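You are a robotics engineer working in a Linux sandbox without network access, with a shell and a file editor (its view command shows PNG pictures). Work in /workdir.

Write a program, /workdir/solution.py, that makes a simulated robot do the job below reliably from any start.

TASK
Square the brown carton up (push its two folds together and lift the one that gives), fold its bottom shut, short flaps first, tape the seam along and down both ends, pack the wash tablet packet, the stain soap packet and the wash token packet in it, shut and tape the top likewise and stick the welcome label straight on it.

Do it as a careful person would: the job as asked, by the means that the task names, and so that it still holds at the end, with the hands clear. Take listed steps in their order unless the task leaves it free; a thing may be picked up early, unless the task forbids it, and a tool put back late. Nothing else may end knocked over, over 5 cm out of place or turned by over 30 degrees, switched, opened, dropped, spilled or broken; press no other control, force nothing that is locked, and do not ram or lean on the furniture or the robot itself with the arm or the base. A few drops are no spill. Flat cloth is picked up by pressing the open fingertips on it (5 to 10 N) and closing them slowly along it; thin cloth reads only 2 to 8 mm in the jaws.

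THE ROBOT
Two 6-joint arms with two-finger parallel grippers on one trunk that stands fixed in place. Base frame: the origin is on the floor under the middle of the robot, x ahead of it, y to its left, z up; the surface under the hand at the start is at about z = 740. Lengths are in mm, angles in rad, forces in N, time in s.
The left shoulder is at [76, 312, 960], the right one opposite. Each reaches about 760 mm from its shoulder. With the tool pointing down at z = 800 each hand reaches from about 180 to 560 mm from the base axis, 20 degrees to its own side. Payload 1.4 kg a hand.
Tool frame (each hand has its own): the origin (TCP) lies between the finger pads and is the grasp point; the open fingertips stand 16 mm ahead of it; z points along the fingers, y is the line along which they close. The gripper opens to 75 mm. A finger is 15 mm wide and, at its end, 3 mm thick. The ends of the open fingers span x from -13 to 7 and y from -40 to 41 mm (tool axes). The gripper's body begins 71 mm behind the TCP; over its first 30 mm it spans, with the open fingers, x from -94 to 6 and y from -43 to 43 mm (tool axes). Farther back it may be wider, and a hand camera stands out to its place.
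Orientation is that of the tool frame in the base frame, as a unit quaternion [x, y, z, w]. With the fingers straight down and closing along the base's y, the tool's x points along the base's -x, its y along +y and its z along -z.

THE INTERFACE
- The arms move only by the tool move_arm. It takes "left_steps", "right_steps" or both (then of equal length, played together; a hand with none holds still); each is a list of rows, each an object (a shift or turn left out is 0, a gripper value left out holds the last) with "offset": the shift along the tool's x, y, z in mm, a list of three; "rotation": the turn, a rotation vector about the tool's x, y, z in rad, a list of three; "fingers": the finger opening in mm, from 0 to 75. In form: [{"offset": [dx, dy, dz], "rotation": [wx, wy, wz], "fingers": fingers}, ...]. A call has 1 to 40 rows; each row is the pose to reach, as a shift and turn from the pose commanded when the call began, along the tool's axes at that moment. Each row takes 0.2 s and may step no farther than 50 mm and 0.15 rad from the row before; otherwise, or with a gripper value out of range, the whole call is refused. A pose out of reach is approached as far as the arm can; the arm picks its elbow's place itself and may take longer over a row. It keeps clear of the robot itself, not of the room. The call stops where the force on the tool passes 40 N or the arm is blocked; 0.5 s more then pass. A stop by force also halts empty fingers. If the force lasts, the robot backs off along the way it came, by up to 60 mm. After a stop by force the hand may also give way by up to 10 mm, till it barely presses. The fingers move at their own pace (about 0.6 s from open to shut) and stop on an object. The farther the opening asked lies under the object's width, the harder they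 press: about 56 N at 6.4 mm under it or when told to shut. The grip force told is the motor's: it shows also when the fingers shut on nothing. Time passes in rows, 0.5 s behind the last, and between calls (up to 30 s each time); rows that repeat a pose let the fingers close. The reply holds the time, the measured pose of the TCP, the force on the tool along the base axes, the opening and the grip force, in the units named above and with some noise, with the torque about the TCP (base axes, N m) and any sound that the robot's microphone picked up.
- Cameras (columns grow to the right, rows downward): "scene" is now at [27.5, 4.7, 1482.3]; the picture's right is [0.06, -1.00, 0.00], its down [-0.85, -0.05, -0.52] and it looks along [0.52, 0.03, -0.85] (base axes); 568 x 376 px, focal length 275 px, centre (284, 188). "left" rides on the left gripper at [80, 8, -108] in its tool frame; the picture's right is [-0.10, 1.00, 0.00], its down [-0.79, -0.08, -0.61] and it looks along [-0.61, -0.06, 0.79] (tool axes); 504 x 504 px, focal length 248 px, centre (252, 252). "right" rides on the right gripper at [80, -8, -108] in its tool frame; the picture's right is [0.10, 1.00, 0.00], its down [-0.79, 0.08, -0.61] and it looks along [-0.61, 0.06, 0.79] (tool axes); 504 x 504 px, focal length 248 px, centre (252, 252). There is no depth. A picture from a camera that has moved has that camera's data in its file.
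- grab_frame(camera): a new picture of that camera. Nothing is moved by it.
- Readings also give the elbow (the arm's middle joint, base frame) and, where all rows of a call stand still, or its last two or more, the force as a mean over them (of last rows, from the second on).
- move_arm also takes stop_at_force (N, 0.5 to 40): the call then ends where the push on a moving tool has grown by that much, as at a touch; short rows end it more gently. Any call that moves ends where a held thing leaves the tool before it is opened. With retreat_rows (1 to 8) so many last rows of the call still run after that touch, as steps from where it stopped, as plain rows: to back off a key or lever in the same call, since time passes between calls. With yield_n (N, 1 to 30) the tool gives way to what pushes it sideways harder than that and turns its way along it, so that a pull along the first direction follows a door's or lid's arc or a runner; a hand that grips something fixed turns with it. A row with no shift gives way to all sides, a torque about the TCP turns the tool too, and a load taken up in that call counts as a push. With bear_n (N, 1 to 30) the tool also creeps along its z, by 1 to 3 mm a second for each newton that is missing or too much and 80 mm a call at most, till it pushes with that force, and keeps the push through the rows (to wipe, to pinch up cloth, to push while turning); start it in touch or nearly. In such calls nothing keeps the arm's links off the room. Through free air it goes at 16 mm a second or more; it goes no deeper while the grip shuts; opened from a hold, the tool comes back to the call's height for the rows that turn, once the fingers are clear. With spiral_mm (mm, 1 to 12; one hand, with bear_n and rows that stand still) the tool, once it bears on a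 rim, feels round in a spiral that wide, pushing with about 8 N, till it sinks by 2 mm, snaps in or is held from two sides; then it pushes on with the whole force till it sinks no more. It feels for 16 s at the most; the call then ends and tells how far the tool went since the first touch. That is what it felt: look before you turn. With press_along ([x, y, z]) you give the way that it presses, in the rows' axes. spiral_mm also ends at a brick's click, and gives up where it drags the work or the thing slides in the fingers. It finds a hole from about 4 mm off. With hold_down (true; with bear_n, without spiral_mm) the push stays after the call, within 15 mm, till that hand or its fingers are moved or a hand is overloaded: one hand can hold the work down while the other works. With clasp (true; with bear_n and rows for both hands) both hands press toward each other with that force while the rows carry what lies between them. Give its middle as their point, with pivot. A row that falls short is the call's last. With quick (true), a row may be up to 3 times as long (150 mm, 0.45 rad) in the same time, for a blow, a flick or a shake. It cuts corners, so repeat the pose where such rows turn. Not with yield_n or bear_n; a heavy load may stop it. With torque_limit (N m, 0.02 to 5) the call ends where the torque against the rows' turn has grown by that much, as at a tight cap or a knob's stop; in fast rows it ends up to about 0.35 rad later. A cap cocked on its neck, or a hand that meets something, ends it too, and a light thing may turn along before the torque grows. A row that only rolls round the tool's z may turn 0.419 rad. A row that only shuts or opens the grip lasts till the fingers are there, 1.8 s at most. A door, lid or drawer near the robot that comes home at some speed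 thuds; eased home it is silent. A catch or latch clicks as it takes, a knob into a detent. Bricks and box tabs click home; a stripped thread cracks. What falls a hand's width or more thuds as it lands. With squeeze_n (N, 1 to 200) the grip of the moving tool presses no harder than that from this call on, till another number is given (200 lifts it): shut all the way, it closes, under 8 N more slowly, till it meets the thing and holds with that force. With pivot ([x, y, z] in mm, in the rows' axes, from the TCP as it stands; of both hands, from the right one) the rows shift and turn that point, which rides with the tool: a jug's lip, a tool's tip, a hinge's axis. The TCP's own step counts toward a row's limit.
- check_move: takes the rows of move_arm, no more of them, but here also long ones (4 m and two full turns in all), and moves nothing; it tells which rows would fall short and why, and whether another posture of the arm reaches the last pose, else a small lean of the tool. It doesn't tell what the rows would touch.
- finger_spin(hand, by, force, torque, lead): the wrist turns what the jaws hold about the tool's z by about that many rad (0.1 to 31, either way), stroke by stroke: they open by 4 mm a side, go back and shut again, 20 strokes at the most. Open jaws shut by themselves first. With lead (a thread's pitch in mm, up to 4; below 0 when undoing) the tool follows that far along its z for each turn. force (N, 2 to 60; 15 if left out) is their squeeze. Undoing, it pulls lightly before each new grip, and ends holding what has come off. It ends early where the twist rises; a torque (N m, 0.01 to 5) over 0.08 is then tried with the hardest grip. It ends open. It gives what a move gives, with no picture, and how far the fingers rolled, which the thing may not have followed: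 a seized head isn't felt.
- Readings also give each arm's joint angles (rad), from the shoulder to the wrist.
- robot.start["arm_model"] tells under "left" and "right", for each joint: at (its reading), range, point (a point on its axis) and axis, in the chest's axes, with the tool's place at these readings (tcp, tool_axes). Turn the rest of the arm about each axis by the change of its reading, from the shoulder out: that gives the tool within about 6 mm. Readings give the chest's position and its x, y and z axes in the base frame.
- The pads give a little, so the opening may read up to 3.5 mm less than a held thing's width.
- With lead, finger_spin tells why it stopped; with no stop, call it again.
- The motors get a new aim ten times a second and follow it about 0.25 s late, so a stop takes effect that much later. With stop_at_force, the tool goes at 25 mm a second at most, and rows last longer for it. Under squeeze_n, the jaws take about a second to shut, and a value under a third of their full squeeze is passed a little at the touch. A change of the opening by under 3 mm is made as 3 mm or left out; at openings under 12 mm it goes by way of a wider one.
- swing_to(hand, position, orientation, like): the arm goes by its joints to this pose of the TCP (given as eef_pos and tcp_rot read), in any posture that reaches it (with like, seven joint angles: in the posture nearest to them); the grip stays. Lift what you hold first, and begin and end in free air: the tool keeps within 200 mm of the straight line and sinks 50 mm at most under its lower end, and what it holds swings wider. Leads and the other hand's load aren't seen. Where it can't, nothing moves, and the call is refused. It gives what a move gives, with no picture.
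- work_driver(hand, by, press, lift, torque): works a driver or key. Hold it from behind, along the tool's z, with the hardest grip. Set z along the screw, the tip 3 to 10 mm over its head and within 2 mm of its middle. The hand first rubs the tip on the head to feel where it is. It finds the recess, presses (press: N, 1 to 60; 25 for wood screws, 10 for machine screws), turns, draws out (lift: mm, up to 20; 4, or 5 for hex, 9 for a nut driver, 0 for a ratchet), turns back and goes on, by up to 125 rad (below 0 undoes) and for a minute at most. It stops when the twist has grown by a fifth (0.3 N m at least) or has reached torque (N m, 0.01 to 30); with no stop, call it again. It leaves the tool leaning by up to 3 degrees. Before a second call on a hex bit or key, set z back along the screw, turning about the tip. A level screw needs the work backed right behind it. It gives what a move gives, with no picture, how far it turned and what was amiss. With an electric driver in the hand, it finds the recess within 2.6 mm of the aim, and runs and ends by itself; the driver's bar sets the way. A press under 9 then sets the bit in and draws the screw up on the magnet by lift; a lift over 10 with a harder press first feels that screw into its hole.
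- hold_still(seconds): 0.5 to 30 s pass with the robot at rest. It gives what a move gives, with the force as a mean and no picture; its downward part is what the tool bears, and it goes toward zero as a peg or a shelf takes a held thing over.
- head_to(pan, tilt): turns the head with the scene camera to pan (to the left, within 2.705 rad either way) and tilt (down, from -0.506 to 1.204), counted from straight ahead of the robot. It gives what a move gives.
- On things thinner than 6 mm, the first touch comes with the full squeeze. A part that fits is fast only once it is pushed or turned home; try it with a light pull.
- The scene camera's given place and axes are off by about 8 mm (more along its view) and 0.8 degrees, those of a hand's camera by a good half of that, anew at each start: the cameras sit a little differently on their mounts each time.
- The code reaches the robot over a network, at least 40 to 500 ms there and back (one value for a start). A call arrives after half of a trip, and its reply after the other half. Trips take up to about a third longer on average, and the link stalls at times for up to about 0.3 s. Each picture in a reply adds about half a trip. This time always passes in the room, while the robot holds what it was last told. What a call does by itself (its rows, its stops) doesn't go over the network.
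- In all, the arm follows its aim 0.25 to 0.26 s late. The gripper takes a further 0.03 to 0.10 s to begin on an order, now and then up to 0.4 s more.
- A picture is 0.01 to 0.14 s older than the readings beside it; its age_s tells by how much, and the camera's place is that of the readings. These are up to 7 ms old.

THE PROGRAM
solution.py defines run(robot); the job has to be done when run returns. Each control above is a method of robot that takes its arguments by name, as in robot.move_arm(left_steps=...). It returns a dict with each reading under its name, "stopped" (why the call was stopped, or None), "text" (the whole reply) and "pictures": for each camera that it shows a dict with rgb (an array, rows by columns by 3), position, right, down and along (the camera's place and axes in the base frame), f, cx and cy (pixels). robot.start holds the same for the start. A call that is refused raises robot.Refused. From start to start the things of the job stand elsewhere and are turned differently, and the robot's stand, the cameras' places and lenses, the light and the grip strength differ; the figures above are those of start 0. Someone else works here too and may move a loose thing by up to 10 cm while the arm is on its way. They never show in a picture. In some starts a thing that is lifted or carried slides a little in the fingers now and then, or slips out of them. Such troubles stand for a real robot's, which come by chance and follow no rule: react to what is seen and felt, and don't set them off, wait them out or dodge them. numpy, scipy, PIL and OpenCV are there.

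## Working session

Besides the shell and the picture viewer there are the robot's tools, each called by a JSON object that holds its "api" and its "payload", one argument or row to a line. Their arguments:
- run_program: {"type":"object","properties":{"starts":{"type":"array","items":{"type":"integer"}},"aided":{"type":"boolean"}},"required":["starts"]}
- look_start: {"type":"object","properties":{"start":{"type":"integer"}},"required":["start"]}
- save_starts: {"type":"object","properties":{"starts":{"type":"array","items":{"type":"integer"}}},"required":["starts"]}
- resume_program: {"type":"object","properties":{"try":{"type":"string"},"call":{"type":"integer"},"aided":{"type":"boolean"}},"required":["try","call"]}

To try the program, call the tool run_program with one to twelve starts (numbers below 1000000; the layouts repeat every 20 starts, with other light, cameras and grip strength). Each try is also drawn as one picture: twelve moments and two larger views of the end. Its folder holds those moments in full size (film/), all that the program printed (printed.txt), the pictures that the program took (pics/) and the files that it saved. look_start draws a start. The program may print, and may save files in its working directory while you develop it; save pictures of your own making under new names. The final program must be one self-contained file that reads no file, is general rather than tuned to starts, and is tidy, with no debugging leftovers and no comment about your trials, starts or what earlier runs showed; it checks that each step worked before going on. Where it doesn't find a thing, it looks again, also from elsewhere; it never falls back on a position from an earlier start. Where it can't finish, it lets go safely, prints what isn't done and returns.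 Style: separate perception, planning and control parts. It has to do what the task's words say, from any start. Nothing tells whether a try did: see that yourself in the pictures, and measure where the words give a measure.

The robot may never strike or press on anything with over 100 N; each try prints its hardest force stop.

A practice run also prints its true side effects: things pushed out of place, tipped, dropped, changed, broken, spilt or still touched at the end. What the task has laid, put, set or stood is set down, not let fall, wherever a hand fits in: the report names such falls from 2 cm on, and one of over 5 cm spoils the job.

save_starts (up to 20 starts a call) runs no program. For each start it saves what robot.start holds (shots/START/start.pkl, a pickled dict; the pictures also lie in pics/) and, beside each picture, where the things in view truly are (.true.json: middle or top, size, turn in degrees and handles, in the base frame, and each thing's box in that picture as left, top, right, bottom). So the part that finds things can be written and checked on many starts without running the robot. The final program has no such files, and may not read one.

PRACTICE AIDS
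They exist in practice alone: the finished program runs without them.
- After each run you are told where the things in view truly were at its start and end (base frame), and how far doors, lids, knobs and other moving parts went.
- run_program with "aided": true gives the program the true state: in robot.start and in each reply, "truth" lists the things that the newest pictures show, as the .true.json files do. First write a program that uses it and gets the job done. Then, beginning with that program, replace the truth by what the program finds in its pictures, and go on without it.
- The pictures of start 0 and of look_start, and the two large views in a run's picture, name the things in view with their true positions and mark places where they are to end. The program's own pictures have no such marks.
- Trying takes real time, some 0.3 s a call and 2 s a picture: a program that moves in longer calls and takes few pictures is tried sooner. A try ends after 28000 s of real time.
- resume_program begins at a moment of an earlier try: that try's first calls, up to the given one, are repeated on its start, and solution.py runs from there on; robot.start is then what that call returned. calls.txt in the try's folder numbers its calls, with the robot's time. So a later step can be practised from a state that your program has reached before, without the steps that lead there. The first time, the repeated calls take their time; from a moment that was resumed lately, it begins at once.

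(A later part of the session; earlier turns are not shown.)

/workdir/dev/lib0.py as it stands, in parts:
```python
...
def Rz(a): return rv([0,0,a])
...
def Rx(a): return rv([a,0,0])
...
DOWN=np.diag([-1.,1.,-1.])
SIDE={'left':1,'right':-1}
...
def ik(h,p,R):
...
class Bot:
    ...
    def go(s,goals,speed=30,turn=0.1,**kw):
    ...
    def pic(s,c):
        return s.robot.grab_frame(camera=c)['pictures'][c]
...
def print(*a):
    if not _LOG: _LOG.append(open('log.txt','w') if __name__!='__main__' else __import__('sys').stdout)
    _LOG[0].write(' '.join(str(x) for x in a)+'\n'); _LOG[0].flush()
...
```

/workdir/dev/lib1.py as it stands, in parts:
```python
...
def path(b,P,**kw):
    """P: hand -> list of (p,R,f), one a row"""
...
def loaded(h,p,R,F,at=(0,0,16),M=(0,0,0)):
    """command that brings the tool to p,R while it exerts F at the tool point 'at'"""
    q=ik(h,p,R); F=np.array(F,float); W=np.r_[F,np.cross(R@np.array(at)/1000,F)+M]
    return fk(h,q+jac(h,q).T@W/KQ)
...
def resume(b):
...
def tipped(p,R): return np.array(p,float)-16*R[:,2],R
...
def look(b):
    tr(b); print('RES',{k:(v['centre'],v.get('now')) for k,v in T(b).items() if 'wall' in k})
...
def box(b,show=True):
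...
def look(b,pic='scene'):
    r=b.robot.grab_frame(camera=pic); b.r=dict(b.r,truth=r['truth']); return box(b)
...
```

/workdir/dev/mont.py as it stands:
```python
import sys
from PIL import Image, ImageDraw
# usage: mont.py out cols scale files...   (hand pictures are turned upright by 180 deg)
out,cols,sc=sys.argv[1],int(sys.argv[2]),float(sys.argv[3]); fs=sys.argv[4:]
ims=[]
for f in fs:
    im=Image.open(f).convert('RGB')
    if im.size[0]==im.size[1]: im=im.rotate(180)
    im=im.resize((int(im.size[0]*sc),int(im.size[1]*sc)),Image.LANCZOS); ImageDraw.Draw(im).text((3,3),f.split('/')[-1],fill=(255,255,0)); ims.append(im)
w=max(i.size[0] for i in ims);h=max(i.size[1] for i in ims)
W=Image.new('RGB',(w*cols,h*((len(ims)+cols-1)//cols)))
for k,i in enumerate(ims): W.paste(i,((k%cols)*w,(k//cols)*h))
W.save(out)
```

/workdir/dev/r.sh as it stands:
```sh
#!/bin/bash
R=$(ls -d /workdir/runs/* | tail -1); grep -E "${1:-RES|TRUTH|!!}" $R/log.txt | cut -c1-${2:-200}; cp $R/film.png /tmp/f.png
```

{"api": "resume_program", "payload": {
  "try": "020_start8",
  "call": 37,
  "aided": true
}}

```text
start 8: the program ran to its end; ended at 78 s after 18 calls; force stops 0; side effects: none; picture: runs/026_start8/film.png
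truly, at the start (base frame, mm): brown carton middle [476.0, 97.0, 742.0], turned -90.0 degrees; wash tablet packet middle [575.0, 414.0, 758.0], turned -31.0 degrees; brown carton inside top [431.0, 97.0, 818.0], turned -90.0 degrees; stain soap packet middle [348.0, 355.0, 755.0], turned 94.0 degrees; wash token packet middle [683.0, 122.0, 755.0], turned -36.0 degrees; welcome label middle [590.0, -235.0, 815.0], turned -90.0 degrees; brown carton back bottom flap middle [387.0, -53.0, 751.0], turned to 0.0 degrees (shut 90.0, open 0.0); brown carton left bottom flap middle [391.0, 132.0, 748.0], turned to 0.0 degrees (shut 90.0, open 0.0); brown carton left wall middle [476.0, 132.0, 748.0], turned to 2.0 degrees (shut 90.0, open 0.0); brown carton front bottom flap middle [387.0, 97.0, 742.0], turned to 0.0 degrees (shut 90.0, open 0.0); brown carton back wall middle [476.0, -53.0, 751.0], turned to 178.0 degrees (shut 90.0, open 0.0); brown carton left top flap middle [561.0, 132.0, 748.0], turned to 0.0 degrees (shut 90.0, open 0.0); brown carton front top flap middle [565.0, 97.0, 742.0], turned to 0.0 degrees (shut 90.0, open 0.0); brown carton back top flap middle [564.0, -53.0, 751.0], turned to 0.0 degrees (shut 90.0, open 0.0)
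truly, at the end (base frame, mm): brown carton middle [306.0, 0.0, 866.0], turned -96.0 degrees; wash tablet packet middle [575.0, 414.0, 758.0], turned -31.0 degrees; brown carton inside top [382.0, -8.0, 911.0], turned -96.0 degrees; stain soap packet middle [334.0, 328.0, 755.0], turned 95.0 degrees; wash token packet middle [683.0, 122.0, 755.0], turned -36.0 degrees; welcome label middle [590.0, -235.0, 815.0], turned -90.0 degrees; brown carton right bottom flap middle [371.0, -114.0, 951.0], turned to -0.0 degrees (shut 90.0, open 0.0); brown carton left bottom flap middle [394.0, 109.0, 951.0], turned to 0.0 degrees (shut 90.0, open 0.0); brown carton right wall middle [371.0, -114.0, 866.0], turned to 94.3 degrees (shut 90.0, open 0.0); brown carton left wall middle [394.0, 109.0, 866.0], turned to 94.3 degrees (shut 90.0, open 0.0); brown carton right top flap middle [371.0, -114.0, 782.0], turned to -0.0 degrees (shut 90.0, open 0.0); brown carton left top flap middle [394.0, 109.0, 782.0], turned to 0.0 degrees (shut 90.0, open 0.0); brown carton front bottom flap middle [306.0, 0.0, 955.0], turned to 0.1 degrees (shut 90.0, open 0.0); red tape gun middle [504.0, -388.0, 769.0], turned -2.0 degrees; brown carton back bottom flap middle [459.0, -4.0, 955.0], turned to 0.0 degrees (shut 90.0, open 0.0); brown carton front top flap middle [306.0, -1.0, 778.0], turned to 1.2 degrees (shut 90.0, open 0.0)
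truly, parts that move: brown carton back bottom flap turns from 90 (shut) to 0 (open) degrees: 0 at the start, 0 to 0 on the way, 0 at the end; brown carton left bottom flap turns from 90 (shut) to 0 (open) degrees: 0 at the start, 0 to 0 on the way, 0 at the end; brown carton left wall turns from 90 (shut) to 0 (open) degrees: 2 at the start, 2 to 94.7 on the way, 94.3 at the end; brown carton front bottom flap turns from 90 (shut) to 0 (open) degrees: 0 at the start, 0 to 0.1 on the way, 0.1 at the end; brown carton back wall turns from 90 (shut) to 0 (open) degrees: 178 at the start, 85.3 to 178 on the way, 85.7 at the end; brown carton left top flap turns from 90 (shut) to 0 (open) degrees: 0 at the start, 0 to 0 on the way, 0 at the end; brown carton front top flap turns from 90 (shut) to 0 (open) degrees: 0 at the start, 0 to 1.2 on the way, 1.2 at the end; brown carton back top flap turns from 90 (shut) to 0 (open) degrees: 0 at the start, 0 to 0.2 on the way, 0.2 at the end
```

```bash
/workdir/dev/r.sh . 220 | grep -E -B2 'BOX|lean|!!' | grep -v '^--'
```

```text
resumed from /workdir/runs/025_start8/rec.pkl
BOX [422.8  72.4 817.8] yaw -91.0 X [  -2. -100.   -0.] Z [100.  -2.   0.] W 80.9  res 0.7
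  t 51.9 l [411 269 802] err [-2 -2 -2] F [-1 -1  0] w 0.0 
  t 51.9 r [ 418 -191  913] err [-2  0 -4] F [ 1  0 -1] w 0.0 
lean {'left': np.float64(0.6981317007977318), 'right': np.float64(0.0)}
  t 58.6 l [418 204 826] err [-3 12  2] F [1 7 2] w 0.0 
  t 58.6 r [421 -57 827] err [ 4 -9 -2] F [-1 -4  1] w 0.0 
BOX [423.2  71.5 817.8] yaw -90.9 X [  -2. -100.   -0.] Z [100.  -2.   0.] W 81.6  res 0.8
  t 61.5 l [423 202 901] err [  2  11 -11] F [-1  2 -1] w 0.0 
  t 61.5 r [419 -58 908] err [ 2 -9 -7] F [ 0 -5  1] w 0.0 
BOX [425.1  70.2 895.1] yaw -92.5 X [  -4. -100.    3.] Z [100.  -4.   6.] W 86.0  res 0.8
  t 67.5 l [379 132 906] err [ 7  9 -3] F [ 2  5 -1] w 0.0 
  t 67.5 r [ 380 -129  911] err [ 2 -5  0] F [-2 -2  1] w 0.0 
BOX [382.9  -2.6 897.2] yaw -96.7 X [-12. -99.   8.] Z [  7.  -8. -99.] W 94.6  res 0.8
  t 70.1 l [377 133 877] err [ 4  9 13] F [-1  3  4] w 0.0 
  t 70.1 r [ 382 -129  870] err [ 3 -6  5] F [-1 -4  4] w 0.0 
BOX [382.5  -2.5 866.3] yaw -95.9 X [-10. -99.  -0.] Z [   0.    0. -100.] W 94.7  res 0.6
  t 73.3 l [375 159 863] err [-1 -1  0] F [-1 -2 -1] w 0.0 
  t 73.3 r [ 381 -159  865] err [-1  1  2] F [-3  3  2] w 0.0 
BOX [382.5  -2.4 866.4] yaw -95.9 X [-10. -99.   0.] Z [  -0.   -0. -100.] W 94.3 FT=1 res 0.8
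  t 77.8 l [300 300 950] err [0 0 0] F [ 0  0 -1] w 0.0 
  t 77.8 r [ 300 -300  950] err [0 0 0] F [0 0 0] w 0.0 
BOX [382.4  -2.4 866.4] yaw -95.9 X [-10. -99.   0.] Z [  -0.   -0. -100.] W 94.3 FT=1 res 0.8
```

```bash
cd /workdir/dev; tail -2 ../runs/026_start8/calls.txt; cat > e7.py <<'EOF'
def run(robot):
    b=Bot(robot); resume(b); c,R=look(b); yaw=np.arctan2(R[1,0],R[0,0])+np.pi/2; Y=Rz(yaw)
    def G(a,r,tau,F=0,gap=0): return short(c,Y,a,r,tau,F,gap)
    b.go(G(-35,70,35)); b.go(G(-20,55,35)); box(b)
    def arc(L):
        rows=[G(*k) for k in L]; path(b,{h:[r[h] for r in rows] for h in SIDE}); box(b)
    arc([(a,55,35,1) for a in range(-15,31,5)])
    arc([(a,50,35-(a-30)*.4,2) for a in range(35,91,5)])
    arc([(a,50,11,0) for a in range(85,29,-5)])
    arc([(a,45,11,2) for a in range(35,121,5)])
    arc([(a,45,11,0) for a in range(115,44,-5)])
    arc([(a,40,5,3) for a in range(50,151,5)]); look(b); b.pic('left')
    arc([(a,40,5,0) for a in range(145,59,-5)]); look(b)
    b.r=robot.hold_still(seconds=10); box(b)
def short(c,Y,a,r,tau,F=0,gap=0):
    a=np.radians(a); o={}
    for h,s in SIDE.items():
        p=c+Y@[-28,s*(111.5-r*np.sin(a)+4*np.cos(a)),47+r*np.cos(a)+4*np.sin(a)]
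        o[h]=(*loaded(h,*tipped(p,Y@Rx(-s*np.radians(tau))@DOWN),Y@[0,-s*np.cos(a),-np.sin(a)]*F),0)
    return o
if __name__=='__main__':
    for k in[(-35,70,35),(0,55,35),(30,50,35),(60,50,23),(30,50,11),(90,50,11),(50,40,5),(150,40,5)]: print(k,[ik(h,*v[:2]) for h,v in short(np.array([382,-2,866.]),Rz(-.1),*k).items()])
EOF
cat lib0.py lib1.py e7.py > ../solution.py; python3 ../solution.py
```

```text
54 77.8 s move_arm
55 78.0 s grab_frame
(-35, 70, 35) [array([0.1, 0.4, 1.5, 1.3, 1. , 0. ]), array([0.1, 0.1, 1.8, 1.1, 1. , 0.3])]
(0, 55, 35) [array([0.2, 0.4, 1.5, 1.2, 1. , 0.2]), array([0.2, 0.1, 1.8, 1. , 1. , 0.4])]
(30, 50, 35) [array([0.3, 0.4, 1.6, 1.1, 1. , 0.2]), array([0.3, 0.2, 1.8, 0.9, 1. , 0.5])]
(60, 50, 23) [array([0.4, 0.4, 1.5, 1.1, 1.2, 0.4]), array([0.4, 0.3, 1.7, 1. , 1.2, 0.6])]
(30, 50, 11) [array([0.5, 0.5, 1.3, 1.3, 1.4, 0.4]), array([0.5, 0.3, 1.5, 1.2, 1.4, 0.6])]
(90, 50, 11) [array([0.5, 0.5, 1.4, 1.2, 1.4, 0.4]), array([0.5, 0.4, 1.5, 1.1, 1.4, 0.7])]
(50, 40, 5) [array([0.5, 0.5, 1.3, 1.3, 1.5, 0.4]), array([0.5, 0.4, 1.4, 1.3, 1.5, 0.6])]
(150, 40, 5) [array([0.5, 0.5, 1.5, 1.1, 1.5, 0.4]), array([0.5, 0.4, 1.6, 1. , 1.5, 0.6])]
```

{"api": "resume_program", "payload": {
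  "try": "026_start8",
  "call": 55,
  "aided": true
}}

```text
start 8: the program ran to its end; ended at 120 s after 14 calls; force stops 0; side effects: none; picture: runs/027_start8/film.png
truly, at the start (base frame, mm): brown carton middle [476.0, 97.0, 742.0], turned -90.0 degrees; wash tablet packet middle [575.0, 414.0, 758.0], turned -31.0 degrees; brown carton inside top [431.0, 97.0, 818.0], turned -90.0 degrees; stain soap packet middle [348.0, 355.0, 755.0], turned 94.0 degrees; wash token packet middle [683.0, 122.0, 755.0], turned -36.0 degrees; welcome label middle [590.0, -235.0, 815.0], turned -90.0 degrees; brown carton back bottom flap middle [387.0, -53.0, 751.0], turned to 0.0 degrees (shut 90.0, open 0.0); brown carton left bottom flap middle [391.0, 132.0, 748.0], turned to 0.0 degrees (shut 90.0, open 0.0); brown carton left wall middle [476.0, 132.0, 748.0], turned to 2.0 degrees (shut 90.0, open 0.0); brown carton front bottom flap middle [387.0, 97.0, 742.0], turned to 0.0 degrees (shut 90.0, open 0.0); brown carton back wall middle [476.0, -53.0, 751.0], turned to 178.0 degrees (shut 90.0, open 0.0); brown carton left top flap middle [561.0, 132.0, 748.0], turned to 0.0 degrees (shut 90.0, open 0.0); brown carton front top flap middle [565.0, 97.0, 742.0], turned to 0.0 degrees (shut 90.0, open 0.0); brown carton back top flap middle [564.0, -53.0, 751.0], turned to 0.0 degrees (shut 90.0, open 0.0)
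truly, at the end (base frame, mm): brown carton middle [302.0, 8.0, 866.0], turned -97.0 degrees; wash tablet packet middle [575.0, 414.0, 758.0], turned -31.0 degrees; brown carton inside top [379.0, -1.0, 911.0], turned -97.0 degrees; stain soap packet middle [334.0, 328.0, 755.0], turned 95.0 degrees; wash token packet middle [683.0, 122.0, 755.0], turned -36.0 degrees; welcome label middle [590.0, -235.0, 815.0], turned -90.0 degrees; brown carton left bottom flap middle [386.0, 71.0, 919.0], turned to 81.5 degrees (shut 90.0, open 0.0); brown carton right bottom flap middle [371.0, -77.0, 924.0], turned to 74.4 degrees (shut 90.0, open 0.0); brown carton left wall middle [391.0, 108.0, 866.0], turned to 88.6 degrees (shut 90.0, open 0.0); brown carton front bottom flap middle [302.0, 8.0, 955.0], turned to 0.1 degrees (shut 90.0, open 0.0); brown carton right wall middle [366.0, -114.0, 866.0], turned to 88.6 degrees (shut 90.0, open 0.0); brown carton back bottom flap middle [455.0, -13.0, 955.0], turned to 0.0 degrees (shut 90.0, open 0.0); brown carton back wall middle [455.0, -13.0, 866.0], turned to 91.4 degrees (shut 90.0, open 0.0); brown carton left top flap middle [391.0, 108.0, 782.0], turned to 0.0 degrees (shut 90.0, open 0.0); brown carton front top flap middle [304.0, 8.0, 778.0], turned to 2.0 degrees (shut 90.0, open 0.0); brown carton back top flap middle [455.0, -13.0, 778.0], turned to -0.1 degrees (shut 90.0, open 0.0)
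truly, parts that move: brown carton back bottom flap turns from 90 (shut) to 0 (open) degrees: 0 at the start, 0 to 0 on the way, 0 at the end; brown carton left bottom flap turns from 90 (shut) to 0 (open) degrees: 0 at the start, 0 to 151.3 on the way, 81.5 at the end; brown carton left wall turns from 90 (shut) to 0 (open) degrees: 2 at the start, 2 to 94.7 on the way, 88.6 at the end; brown carton front bottom flap turns from 90 (shut) to 0 (open) degrees: 0 at the start, 0 to 0.1 on the way, 0.1 at the end; brown carton back wall turns from 90 (shut) to 0 (open) degrees: 178 at the start, 85.3 to 178 on the way, 91.4 at the end; brown carton left top flap turns from 90 (shut) to 0 (open) degrees: 0 at the start, 0 to 0 on the way, 0 at the end; brown carton front top flap turns from 90 (shut) to 0 (open) degrees: 0 at the start, 0 to 2.1 on the way, 2 at the end; brown carton back top flap turns from 90 (shut) to 0 (open) degrees: 0 at the start, -0.2 to 0.2 on the way, -0.1 at the end
```

```bash
/workdir/dev/r.sh . 220 | grep -E -B2 'BOX|lean|!!' | grep -v '^--'
```

```text
resumed from /workdir/runs/026_start8/rec.pkl
BOX [382.4  -2.4 866.4] yaw -95.9 X [-10. -99.   0.] Z [  -0.   -0. -100.] W 94.3 FT=1 res 0.8
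  t 81.5 l [370 143 977] err [0 0 0] F [0 0 0] w 0.0 
  t 81.5 r [ 340 -143  980] err [ 0 -1  3] F [0 1 0] w 0.0 
BOX [382.4  -2.4 866.3] yaw -95.9 X [-10. -99.   0.] Z [  -0.   -0. -100.] W 94.3 FT=1 res 0.8
  t 84.3 l [365 108 977] err [ 0 13  1] F [1 4 3] w 0.0 
  t 84.3 r [ 342 -104  977] err [ -3 -11   1] F [-2 -4  2] w 0.0 
BOX [382.5  -0.5 866.4] yaw -95.8 X [-10. -99.   0.] Z [  -0.   -0. -100.] W 91.8 FT=1 LB=13 RB=17 res 0.8
  t 87.5 l [361  71 940] err [ 0  5 12] F [-3  3  3] w 0.0 
  t 87.5 r [345 -71 937] err [-2 -5  9] F [ 0 -3  3] w 0.0 
BOX [382.9  -0.5 866.4] yaw -95.7 X [ -10. -100.    0.] Z [  -0.   -0. -100.] W 91.8 LB=79 RB=80 res 0.8
  t 90.7 l [366  93 972] err [ 1  0 -3] F [ 4 -4  1] w 0.0 
  t 90.7 r [346 -92 972] err [ 1  0 -2] F [ 0  0 -2] w 0.0 
BOX [381.6  -2.  866.4] yaw -95.8 X [-10. -99.   0.] Z [  -0.   -0. -100.] W 89.6 FT=1 LB=39 RB=40 res 0.8
  t 95.1 l [364  73 919] err [ 2 -7 15] F [ 2 -2  5] w 0.0 
  t 95.1 r [350 -70 917] err [ 6 10 13] F [1 1 5] w 0.0 
BOX [381.4  -2.  866.4] yaw -95.9 X [-10. -99.   0.] Z [  -0.    0. -100.] W 89.1 FT=2 LB=114 RB=106 res 0.8
  t 98.9 l [363  84 960] err [-1 -2 -4] F [ 0 -1 -1] w 0.0 
  t 98.9 r [344 -83 960] err [-2  2 -3] F [-2  0 -1] w 0.0 
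BOX [379.   -2.8 866.4] yaw -96.7 X [-12. -99.   0.] Z [  -0.   -0. -100.] W 88.7 FT=2 LB=58 RB=54 res 0.6
  t 103.9 l [365  87 901] err [  2 -17   9] F [ 0 -4  2] w 0.0 
  t 103.9 r [348 -85 899] err [ 8 18  7] F [4 6 2] w 0.0 
BOX [378.5  -2.5 866.4] yaw -96.5 X [-11. -99.  -0.] Z [  -0.    0. -100.] W 88.7 FT=2 LB=151 RB=138 res 0.8
BOX [378.5  -2.5 866.5] yaw -96.5 X [-11. -99.  -0.] Z [   0.    0. -100.] W 88.7 FT=2 LB=151 RB=139 res 0.8
  t 109.0 l [361  78 949] err [-2 -2 -4] F [0 0 0] w 0.0 
  t 109.0 r [344 -77 950] err [-3  3 -3] F [ 2  0 -1] w 0.0 
BOX [378.5  -2.7 866.4] yaw -96.4 X [-11. -99.   0.] Z [   0.   -0. -100.] W 88.6 FT=2 LB=82 RB=74 res 0.8
BOX [378.5  -2.7 866.4] yaw -96.4 X [-11. -99.   0.] Z [   0.   -0. -100.] W 88.6 FT=2 LB=82 RB=74 res 0.8
BOX [378.5  -2.7 866.4] yaw -96.4 X [-11. -99.   0.] Z [   0.   -0. -100.] W 88.6 FT=2 LB=82 RB=74 res 0.8
```

```bash
cd /workdir/dev; ls; cat lib0.py; cat lib1.py
```

```text
e1.py
e2.py
e3.py
e4.py
e5.py
e6.py
e7.py
fitk.py
kin0.py
last.sh
lay.py
lib0.py
lib1.py
mont.py
q.py
r.sh
t.py
import numpy as np, cv2, time, pickle
from scipy.spatial.transform import Rotation as Rot
np.set_printoptions(precision=3,suppress=True,linewidth=200)

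def rv(v): return Rot.from_rotvec(np.asarray(v,float)).as_matrix()
def Rz(a): return rv([0,0,a])
def Ry(a): return rv([0,a,0])
def Rx(a): return rv([a,0,0])
def logR(R): return Rot.from_matrix(R).as_rotvec()
def unit(v):
    v=np.asarray(v,float); return v/np.linalg.norm(v)
DOWN=np.diag([-1.,1.,-1.])
SIDE={'left':1,'right':-1}
QLO=np.array([-2.583,-1.536,0.035,-1.536,0.035,-2.059]); QHI=np.array([3.019,2.059,3.054,1.536,3.107,2.059])
L1=264.; L2=np.hypot(245,60); A2=np.arctan2(60,245)
def fk(h,q,pts=False):
    s=SIDE[h]
    R=Rz(-s*q[0]); p0=np.array([60,300*s,960.]); p1=p0+R@[20,0,0]
    R=R@Ry(q[1]); p2=p1+R@[0,0,L1]
    R=R@Ry(q[2]-np.pi/2); p3=p2+R@[245,0,60]
    R=R@Ry(q[3]-np.pi/2); p4=p3+R@[0,0,-74]
    R=R@Rx(s*(q[4]-np.pi/2))@Rz(s*q[5]); p=p4+R@[-44,0,-166.3]
    R=R@DOWN
    return (p,R,[p1,p2,p3,p4]) if pts else (p,R)
def ik(h,p,R):
    s=SIDE[h]
    w=p-R@[44,0,166.3]-np.array([60,300*s,960.])
    az=np.arctan2(w[1],w[0]); Rl=Rz(-az)@R@DOWN
    z=Rl[:,2]
    b=np.arcsin(np.clip(-z[1],-1,1)); pitch=np.arctan2(z[0],z[2])
    M=Rx(-b)@Ry(-pitch)@Rl; roll=np.arctan2(M[1,0],M[0,0])
    r=np.hypot(w[0],w[1])-20+74*np.sin(pitch); hh=w[2]+74*np.cos(pitch)
    d=np.hypot(r,hh); c=(d*d-L1*L1-L2*L2)/(2*L1*L2)
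    if abs(c)>1: return None
    e=np.arccos(c); q1=np.arctan2(r,hh)-np.arctan2(L2*np.sin(e),L1+L2*np.cos(e)); q2=e+A2
    return np.array([-s*az,q1,q2,pitch+np.pi-q1-q2,s*b+np.pi/2,s*roll])
def margin(q):
    return -9 if q is None else float(min((q-QLO).min(),(QHI-q).min()))
def frame(z,x):
    z=unit(z); x=np.asarray(x,float); x=unit(x-z*(x@z)); return np.c_[x,np.cross(z,x),z]
def j6(r,h): return np.delete(np.array(r[h+'_joint angles']),2)
class Bot:
    def __init__(s,robot):
        s.robot=robot; s.r=robot.start; s.cmd={h:s.pose(h) for h in SIDE}; s.verbose=True
    def pose(s,h): return np.array(s.r[h+'_eef_pos'],float),Rot.from_quat(s.r[h+'_tcp_rot']).as_matrix()
    def swing(s,h,p,R):
        p=np.array(p,float); q=ik(h,p,R); print('swing',h,p,q)
        s.r=s.robot.swing_to(hand=h,position=list(p),orientation=list(Rot.from_matrix(R).as_quat()))
        s.cmd[h]=(p,R); s.show(h)
    def show(s,h):
        p,R=s.pose(h); print('  t',s.r['time'],h[0],np.round(p).astype(int),'err',np.round(p-s.cmd[h][0]).astype(int),'F',np.round(s.r[h+'_ft_force']).astype(int),'w',s.r[h+'_width'],s.r['stopped'] or '')
    def go(s,goals,speed=30,turn=0.1,**kw):
        n=1
        for h,(p,R,f) in goals.items():
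            p0,R0=s.cmd[h]; n=max(n,int(np.ceil(np.linalg.norm(np.array(p)-p0)/speed)),int(np.ceil(np.linalg.norm(logR(R0.T@R))/turn)))
        n=min(n,40); a={}
        for h,(p,R,f) in goals.items():
            p0,R0=s.cmd[h]; d=R0.T@(np.array(p)-p0); w=logR(R0.T@R)
            a[h+'_steps']=[dict(offset=list(d*k/n),rotation=list(w*k/n),**({} if f is None else {'fingers':f})) for k in range(1,n+1)]
        s.r=s.robot.move_arm(**a,**kw)
        for h,(p,R,f) in goals.items():
            s.cmd[h]=(np.array(p,float),R) if not s.r['stopped'] else s.pose(h); s.show(h)
    def pic(s,c):
        return s.robot.grab_frame(camera=c)['pictures'][c]
CAMP={'left':np.array([80,8,-108.]),'right':np.array([80,-8,-108.])}
def look_pose(eye,target,up):
    """tool pose that puts the camera at eye, looking at target; fingers toward 'up'"""
    al=unit(np.array(target,float)-eye); dn=np.array(up,float); dn=unit(dn-al*(dn@al))
    x=-0.61*al-0.79*dn; z=0.79*al-0.61*dn
    R=frame(z,x); return np.array(eye,float)-R@[80,0,-108],R
_LOG=[]
def print(*a):
    if not _LOG: _LOG.append(open('log.txt','w') if __name__!='__main__' else __import__('sys').stdout)
    _LOG[0].write(' '.join(str(x) for x in a)+'\n'); _LOG[0].flush()
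np.set_printoptions(precision=1)

def T(b):
    return {t['name'].replace('brown carton ','').replace('brown ',''):t for t in b.r.get('truth',[])}
def tr(b,pic='scene'):
    if pic:
        r=b.robot.grab_frame(camera=pic); b.r=dict(b.r,truth=r['truth'])
    t=T(b); s=''
    if 'carton' in t: c=t['carton']; s+=f"carton {c['centre']} yaw {c['yaw']} tilt {c['tilt']} z {c['foot_top_z']} "
    A={''.join(w[0] for w in n.split()).upper():v['now'] for n,v in sorted(t.items()) if 'now' in v}
    W=A.get('LW',A.get('RW',180-A.get('BW',999)))
    s+=f'W={W:.1f} '+' '.join(f'{k}={v:.0f}' for k,v in A.items() if k[-1]=='F' and abs(v)>0.7)
    print('  TRUTH',s); return t
def path(b,P,**kw):
    """P: hand -> list of (p,R,f), one a row"""
    n=max(len(v) for v in P.values())
    for i in range(0,n,40):
        a={}
        for h,rows in P.items():
            rows=(rows+[rows[-1]]*n)[i:min(i+40,n)]; p0,R0=b.cmd[h]
            for p,R,f in rows:
                q=ik(h,p,R)
                if margin(q)<0: print('  !! limit',h,p,q)
            a[h+'_steps']=[dict(offset=list(R0.T@(p-p0)),rotation=list(logR(R0.T@R)),**({} if f is None else {'fingers':f})) for p,R,f in rows]
            b.cmd[h]=(np.array(rows[-1][0],float),rows[-1][1])
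        b.r=b.robot.move_arm(**a,**kw)
        for h in P: b.show(h)
        if 'sound' in b.r['text'] or 'heard' in b.r['text']: print([l for l in b.r['text'].split('\n') if 'sound' in l or 'heard' in l])
REC=[]
_show=Bot.show
def show(s,h):
    _show(s,h); REC.append((h,s.cmd[h],{k:v for k,v in s.r.items() if k not in('pictures','arm_model')})); pickle.dump(REC,open('rec.pkl','wb'))
Bot.show=show
def jac(h,q):
    p,R=fk(h,q); J=np.zeros((6,6))
    for i in range(6):
        d=q.copy(); d[i]+=1e-5; p2,R2=fk(h,d); J[:3,i]=(p2-p)/1e-5/1000; J[3:,i]=logR(R2@R.T)/1e-5
    return J
KQ=np.array([80,80,80,10,10,10.])
def loaded(h,p,R,F,at=(0,0,16),M=(0,0,0)):
    """command that brings the tool to p,R while it exerts F at the tool point 'at'"""
    q=ik(h,p,R); F=np.array(F,float); W=np.r_[F,np.cross(R@np.array(at)/1000,F)+M]
    return fk(h,q+jac(h,q).T@W/KQ)
def W(b):
    t=T(b)
    for n,k in(('left wall',0),('right wall',0),('back wall',1)):
        if n in t: return round(180-t[n]['now'] if k else t[n]['now'],1)
def cframe(b):
    c=T(b)['carton']; a=np.radians(c['yaw']); return np.array([*c['centre'][:2],740.]),Rz(a)[:,0],Rz(a)[:,1]
ez=np.array([0,0,1.])
def tip(b,h):
    p,R=b.pose(h); return p+16*R[:,2]
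def resume(b):
    import glob
    t=b.r['time']
    if t==0: return
    for f in sorted(glob.glob('/workdir/runs/*/rec.pkl'))[::-1]:
        try: rec=pickle.load(open(f,'rb'))
        except Exception: continue
        rec=[x for x in rec if x[2]['time']<=t+0.05]
        if rec and all(np.linalg.norm(np.array(rec[-1][2][h+'_eef_pos'])-b.pose(h)[0])<3 for h in SIDE) and t-rec[-1][2]['time']<1:
            for h,c,r in rec: b.cmd[h]=c
            REC.extend(rec); print('resumed from',f); return
    raise Exception('no record')
def nat(h,p,lean=0,roll=0):
    az=np.arctan2(p[1]-300*SIDE[h],p[0]-60)
    return Rz(az)@Ry(-np.radians(lean))@DOWN@Rz(np.radians(roll))
def tipped(p,R): return np.array(p,float)-16*R[:,2],R
def line(a,b,step=15,turn=0.08):
    (p0,R0),(p1,R1)=a[:2],b[:2]; w=logR(R0.T@R1)
    n=max(1,int(np.ceil(max(np.linalg.norm(p1-p0)/step,np.linalg.norm(w)/turn))))
    return [(p0+(p1-p0)*k/n,R0@rv(w*k/n)) for k in range(1,n+1)]
def cen(b,n): return np.array(T(b)[n]['centre'])
def look(b):
    tr(b); print('RES',{k:(v['centre'],v.get('now')) for k,v in T(b).items() if 'wall' in k})
def clasp_pose(h,c,yaw,half,tau,pitch):
    s=SIDE[h]; Y=Rz(yaw)
    return tipped(c+Y@[0,s*half,0],Y@Ry(-np.radians(pitch))@Rx(-s*np.radians(tau))@DOWN)
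def tumble(b,c0,yaw0,c1,yaw1,p0,p1,zup,F=7,tau=60,half=112):
    b.go({h:(*clasp_pose(h,c0+ez*100,yaw0,half+40,tau,p0),0) for h in SIDE})
    b.go({h:(*clasp_pose(h,c0,yaw0,half+30,tau,p0),0) for h in SIDE})
    b.go({h:(*clasp_pose(h,c0,yaw0,half,tau,p0),0) for h in SIDE},speed=8)
    def P(c,yaw,pi,F): return {h:(*loaded(h,*clasp_pose(h,c,yaw,half,tau,pi),Rz(yaw)@[0,-SIDE[h]*F,0]),0) for h in SIDE}
    b.go(P(c0,yaw0,p0,F),speed=5); look(b)
    up0=np.r_[c0[:2],zup]; up1=np.r_[c1[:2],zup]
    b.go(P(up0,yaw0,p0,F),speed=10); look(b)
    rows=[P(up0+(up1-up0)*u,yaw0+(yaw1-yaw0)*u,p0+(p1-p0)*u,F) for u in np.linspace(0,1,25)[1:]]
    path(b,{h:[r[h] for r in rows] for h in SIDE}); look(b)
    b.go(P(c1,yaw1,p1,F),speed=6); look(b)
    b.go(P(c1,yaw1,p1,0),speed=5)
    b.go({h:(*clasp_pose(h,c1,yaw1,half+40,tau,p1),0) for h in SIDE},speed=8); look(b)
WALLS=['front','right','back','left']
def panels(Wd,fl={}):
    """name -> centre, axes (along hinge, away from hinge, normal), half sizes, pivot; box frame"""
    c,s=75*np.cos(np.radians(Wd)),75*np.sin(np.radians(Wd))
    K=np.array([[-110-c,s,0],[110-c,s,0],[110+c,-s,0],[-110+c,-s,0]]); P={}
    for i,w in enumerate(WALLS):
        a,b=K[i],K[(i+1)%4]; u=unit(b-a); n=np.cross(ez,u); m=(a+b)/2+1.5*n; h=46.7 if i%2 else 50.7; L=np.linalg.norm(b-a)/2
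        P[w+' wall']=(m,np.c_[u,ez,n],np.array([L,h,1.5]),None)
        for e,en in((1,'top'),(-1,'bottom')):
            an=np.radians(fl.get(f'{w} {en} flap',0)); d=e*ez*np.cos(an)-n*np.sin(an); pv=m+e*h*ez
            P[f'{w} {en} flap']=(pv+38.2*d,np.c_[u,d,np.cross(u,d)],np.array([L-3,37.5,1.5]),pv)
    return P
def box(b,show=True):
    t=T(b); Wd=W(b)
    if Wd is None: Wd=b.__dict__.get('Wd',90)
    b.Wd=Wd
    fl={n:v['now'] for n,v in t.items() if 'flap' in n}; P=panels(Wd,fl); A=[];B=[]
    for n,v in t.items():
        n='front wall' if n=='carton' else n
        if n in P:
            A.append(P[n][0]); B.append(v['centre'])
            if 'flap' in n: A.append(P[n][3]); B.append(v['pivot'])
    A=np.array(A);B=np.array(B); 
    if len(A)<4: print('BOX ?'); return None,None
    R=Rot.align_vectors(B-B.mean(0),A-A.mean(0))[0].as_matrix(); c=B.mean(0)-R@A.mean(0)
    if show: print('BOX',c,'yaw %.1f'%np.degrees(np.arctan2(R[1,0],R[0,0])),'X',np.round(R[:,0]*100),'Z',np.round(R[:,2]*100),'W',Wd,' '.join('%s=%.0f'%(''.join(w[0] for w in n.split()[:2]).upper(),a) for n,a in sorted(fl.items()) if abs(a)>1),'res %.1f'%np.abs(A@R.T+c-B).max())
    return c,R
def look(b,pic='scene'):
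    r=b.robot.grab_frame(camera=pic); b.r=dict(b.r,truth=r['truth']); return box(b)
def clasp_pose(h,c,yaw,half,spin,lean,dz=0):
    s=SIDE[h]; Y=Rz(yaw)
    R=Y@Ry(-lean)@Rx(s*np.radians(11))@Ry(lean)@Ry(-np.radians(spin))@Rx(-s*np.pi/2)@DOWN
    return tipped(c+Y@[0,s*half,0]+Y@Ry(-np.radians(spin))@[-s*dz*.7,0,-s*dz*.7]*1,R)
def tumble(b,c0,yaw0,c1,yaw1,p0,p1,zup,F=5,half=114,dz=0):
    up0=np.r_[c0[:2],zup]; up1=np.r_[c1[:2],zup]
    keys=[(c0+ez*40,yaw0,40,p0),(c0,yaw0,25,p0),(c0,yaw0,-12,p0),(up0,yaw0,-12,p0),(up1,yaw1,-12,p1),(c1,yaw1,-12,p1),(c1,yaw1,30,p1)]
    L={h:max(np.radians(np.arange(-80,81,5)),key=lambda l:min(.3,*[margin(ik(h,*clasp_pose(h,c,y,half+d,sp,l))+[0,0,0,0,0.2,0]) for c,y,d,sp in keys])-abs(l)*.05) for h in SIDE}; print('lean',L)
    G=lambda c,yaw,d,sp:{h:(*clasp_pose(h,c,yaw,half+d,sp,L[h],dz=dz),0) for h in SIDE}
    b.go(G(c0+ez*40,yaw0,40,p0)); b.go(G(c0,yaw0,25,p0)); b.go(G(c0,yaw0,2,p0),speed=8)
    def P(c,yaw,pi,F): return {h:(*loaded(h,*clasp_pose(h,c,yaw,half,pi,L[h],dz=dz),Rz(yaw)@[0,-SIDE[h]*F,.5]),0) for h in SIDE}
    b.go(P(c0,yaw0,p0,F),speed=4); look(b)
    b.go(P(up0,yaw0,p0,F),speed=10); look(b)
    rows=[P(up0+(up1-up0)*u,yaw0+(yaw1-yaw0)*u,p0+(p1-p0)*u,F) for u in np.linspace(0,1,25)[1:]]
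    path(b,{h:[r[h] for r in rows] for h in SIDE}); look(b)
    b.go(P(c1,yaw1,p1,F),speed=6); look(b)
    b.go(P(c1,yaw1,p1,0),speed=5)
    b.go(G(c1,yaw1,30,p1),speed=8); look(b)
def show(s,h):
    if any('out of reach' in k for k in s.r):
        print('  !!',[(k,v) for k,v in s.r.items() if 'out of reach' in k]); s.cmd={k:s.pose(k) for k in SIDE}
    _show(s,h); REC.append((h,s.cmd[h],{k:v for k,v in s.r.items() if k not in('pictures','arm_model')})); pickle.dump(REC,open('rec.pkl','wb'))
Bot.show=show
```

```bash
cd /workdir/dev; cat e7.py; cat e3.py; cat e4.py; cat r.sh last.sh; ls ../runs | tail -5
```

```text
def run(robot):
    b=Bot(robot); resume(b); c,R=look(b); yaw=np.arctan2(R[1,0],R[0,0])+np.pi/2; Y=Rz(yaw)
    def G(a,r,tau,F=0,gap=0): return short(c,Y,a,r,tau,F,gap)
    b.go(G(-35,70,35)); b.go(G(-20,55,35)); box(b)
    def arc(L):
        rows=[G(*k) for k in L]; path(b,{h:[r[h] for r in rows] for h in SIDE}); box(b)
    arc([(a,55,35,1) for a in range(-15,31,5)])
    arc([(a,50,35-(a-30)*.4,2) for a in range(35,91,5)])
    arc([(a,50,11,0) for a in range(85,29,-5)])
    arc([(a,45,11,2) for a in range(35,121,5)])
    arc([(a,45,11,0) for a in range(115,44,-5)])
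    arc([(a,40,5,3) for a in range(50,151,5)]); look(b); b.pic('left')
    arc([(a,40,5,0) for a in range(145,59,-5)]); look(b)
    b.r=robot.hold_still(seconds=10); box(b)
def short(c,Y,a,r,tau,F=0,gap=0):
    a=np.radians(a); o={}
    for h,s in SIDE.items():
        p=c+Y@[-28,s*(111.5-r*np.sin(a)+4*np.cos(a)),47+r*np.cos(a)+4*np.sin(a)]
        o[h]=(*loaded(h,*tipped(p,Y@Rx(-s*np.radians(tau))@DOWN),Y@[0,-s*np.cos(a),-np.sin(a)]*F),0)
    return o
if __name__=='__main__':
    for k in[(-35,70,35),(0,55,35),(30,50,35),(60,50,23),(30,50,11),(90,50,11),(50,40,5),(150,40,5)]: print(k,[ik(h,*v[:2]) for h,v in short(np.array([382,-2,866.]),Rz(-.1),*k).items()])
ROL=np.array([135,-48,0.]); GRIP=np.array([-47,-18,-8.]); BETA=np.radians(30)
TG=frame([np.sin(BETA),0,-np.cos(BETA)],[-1,0,0])   # tool axes in gun axes
def gunpose(roller,phi,psi):
    d=np.array([np.cos(psi),np.sin(psi),0]); x=-d*np.cos(phi)-ez*np.sin(phi); y=-d*np.sin(phi)+ez*np.cos(phi)
    G=np.c_[x,y,np.cross(x,y)]; return np.array(roller)+G@(GRIP-ROL),G@TG
def aim(eye,target,up,off=0.35):
    eye=np.array(eye,float); al=unit(np.array(target,float)-eye); dn=np.array(up,float); dn=unit(dn-al*(dn@al))
    return look_pose(eye,eye+al*np.cos(off)+dn*np.sin(off),dn)
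psi=np.radians(172); d=np.array([np.cos(psi),np.sin(psi),0]); S=np.array([555,-130,765.]); PH=np.radians(40)
PL=(np.array([500,-20,752.]),frame([0.0,-0.7,-0.7],[-1,0,0]))
def G(b):
    t=T(b); print('RES',{k:(v['centre'],v.get('yaw'),v.get('tilt'),v.get('size')) for k,v in t.items() if 'tape' in k or k=='carton'})
def run(robot):
    b=Bot(robot); b.go({'right':(np.array([330,-480,930.]),DOWN,60)}); t=tr(b,'right'); g=t['red tape gun']; print(g)
    Rg=Rz(np.radians(g['yaw'])); p=np.array(g['centre'])+Rg@GRIP; R=Rg@TG
    b.go({'right':(p+ez*80,R,60)}); b.go({'right':(p,R,60)},speed=15); b.pic('right')
    b.go({'right':(p,R,0)}); b.go({'right':(p,R,0)}); print(b.r['right_finger_force'])
    for z in [10,20,40,70,110,150]:
        b.go({'right':(p+ez*z,R,0)},speed=8); G(b); print(b.r['right_torque'],b.r['right_finger_force'],np.degrees(logR(b.pose('right')[1]@R.T)))
    b.r=robot.hold_still(seconds=5); tr(b,'right'); G(b); print(b.r['right_mean force'])
    b.go({'right':(*gunpose(S+ez*100,PH,psi),0)}); 
    b.swing('left',PL[0]+ez*100,PL[1]); b.go({'left':(PL[0],PL[1],0)}); tr(b,'left'); G(b); b.pic('right'); b.pic('scene')
    for z in [30,10,0,-10,-25]:
        b.go({'right':(*gunpose(S+ez*z,PH,psi),0)},speed=10); tr(b,'right'); G(b)
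    b.pic('left')
    for s in [20,50,90]:
        b.go({'right':(*gunpose(S+d*s-ez*25,PH,psi),0)},speed=10); b.pic('left'); G(b)
    tr(b)
if __name__=='__main__':
    np.set_printoptions(precision=2)
    for s in [0,110]:
      for ph in [40,70,100]: print(s,ph,ik('right',*gunpose(S+d*s,np.radians(ph),psi)))
    print(ik('left',*PL))
ROL=np.array([135,-48,0.]); GRIP=np.array([-47,-18,-8.]); BETA=np.radians(30)
TG=frame([np.sin(BETA),0,-np.cos(BETA)],[-1,0,0])   # tool axes in gun axes
def gunpose(roller,phi,psi):
    d=np.array([np.cos(psi),np.sin(psi),0]); x=-d*np.cos(phi)-ez*np.sin(phi); y=-d*np.sin(phi)+ez*np.cos(phi)
    G=np.c_[x,y,np.cross(x,y)]; return np.array(roller)+G@(GRIP-ROL),G@TG
def aim(eye,target,up,off=0.35):
    eye=np.array(eye,float); al=unit(np.array(target,float)-eye); dn=np.array(up,float); dn=unit(dn-al*(dn@al))
    return look_pose(eye,eye+al*np.cos(off)+dn*np.sin(off),dn)
psi=np.radians(172); d=np.array([np.cos(psi),np.sin(psi),0]); S=np.array([555,-130,765.]); PH=np.radians(40)
PL=(np.array([500,-20,752.]),frame([0.0,-0.7,-0.7],[-1,0,0]))
def G(b):
    t=T(b); print('RES',{k:(v['centre'],v.get('yaw'),v.get('tilt'),v.get('size')) for k,v in t.items() if 'tape' in k or k=='carton'})

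def run(robot):
    b=Bot(robot); resume(b)
    b.go({'right':(*gunpose(S+ez*70,PH,psi),0),'left':(PL[0]+[0,30,60],PL[1],0)})
    p,R=aim([470,260,850],[440,0,750],[0,0,1],0.4); print(ik('left',p,R))
    b.swing('left',p,R)
    S2=np.array([480,10,762.]); at=TG.T@(ROL-GRIP)
    for ph,F in [(40,8),(65,8),(20,8)]:
        ph=np.radians(ph)
        b.go({'right':(*gunpose(S2+ez*70,ph,psi),0)})
        p,R=gunpose(S2,ph,psi)
        b.go({'right':(*loaded('right',p,R,-ez*F,at),0)},speed=10); G(b); b.r=robot.hold_still(seconds=2)
        for s in [30,60]:
            p,R=gunpose(S2+d*s,ph,psi)
            b.go({'right':(*loaded('right',p,R,-ez*F+d*2,at),0)},speed=6); G(b)
        b.pic('left')
        b.go({'right':(*gunpose(S2+d*60+ez*60,ph,psi),0)}); b.pic('left')
    tr(b)
#!/bin/bash
R=$(ls -d /workdir/runs/* | tail -1); grep -E "${1:-RES|TRUTH|!!}" $R/log.txt | cut -c1-${2:-200}; cp $R/film.png /tmp/f.png
#!/bin/bash
# last.sh "left:-1 scene:-2 ..." [cols] [scale]: montage of pictures of the latest run
R=$(ls -d /workdir/runs/* | tail -1); F=""
for s in $1; do c=${s%%:*}; i=${s##*:}; F="$F $(python3 -c "import glob;f=sorted(glob.glob('$R/pics/*_$c.png'),key=lambda s:int(s.split('/')[-1].split('_')[0]));print(f[$i])")"; done
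python3 /workdir/dev/mont.py /tmp/a.png ${2:-3} ${3:-1} $F
023_start8
024_start8
025_start8
026_start8
027_start8
```

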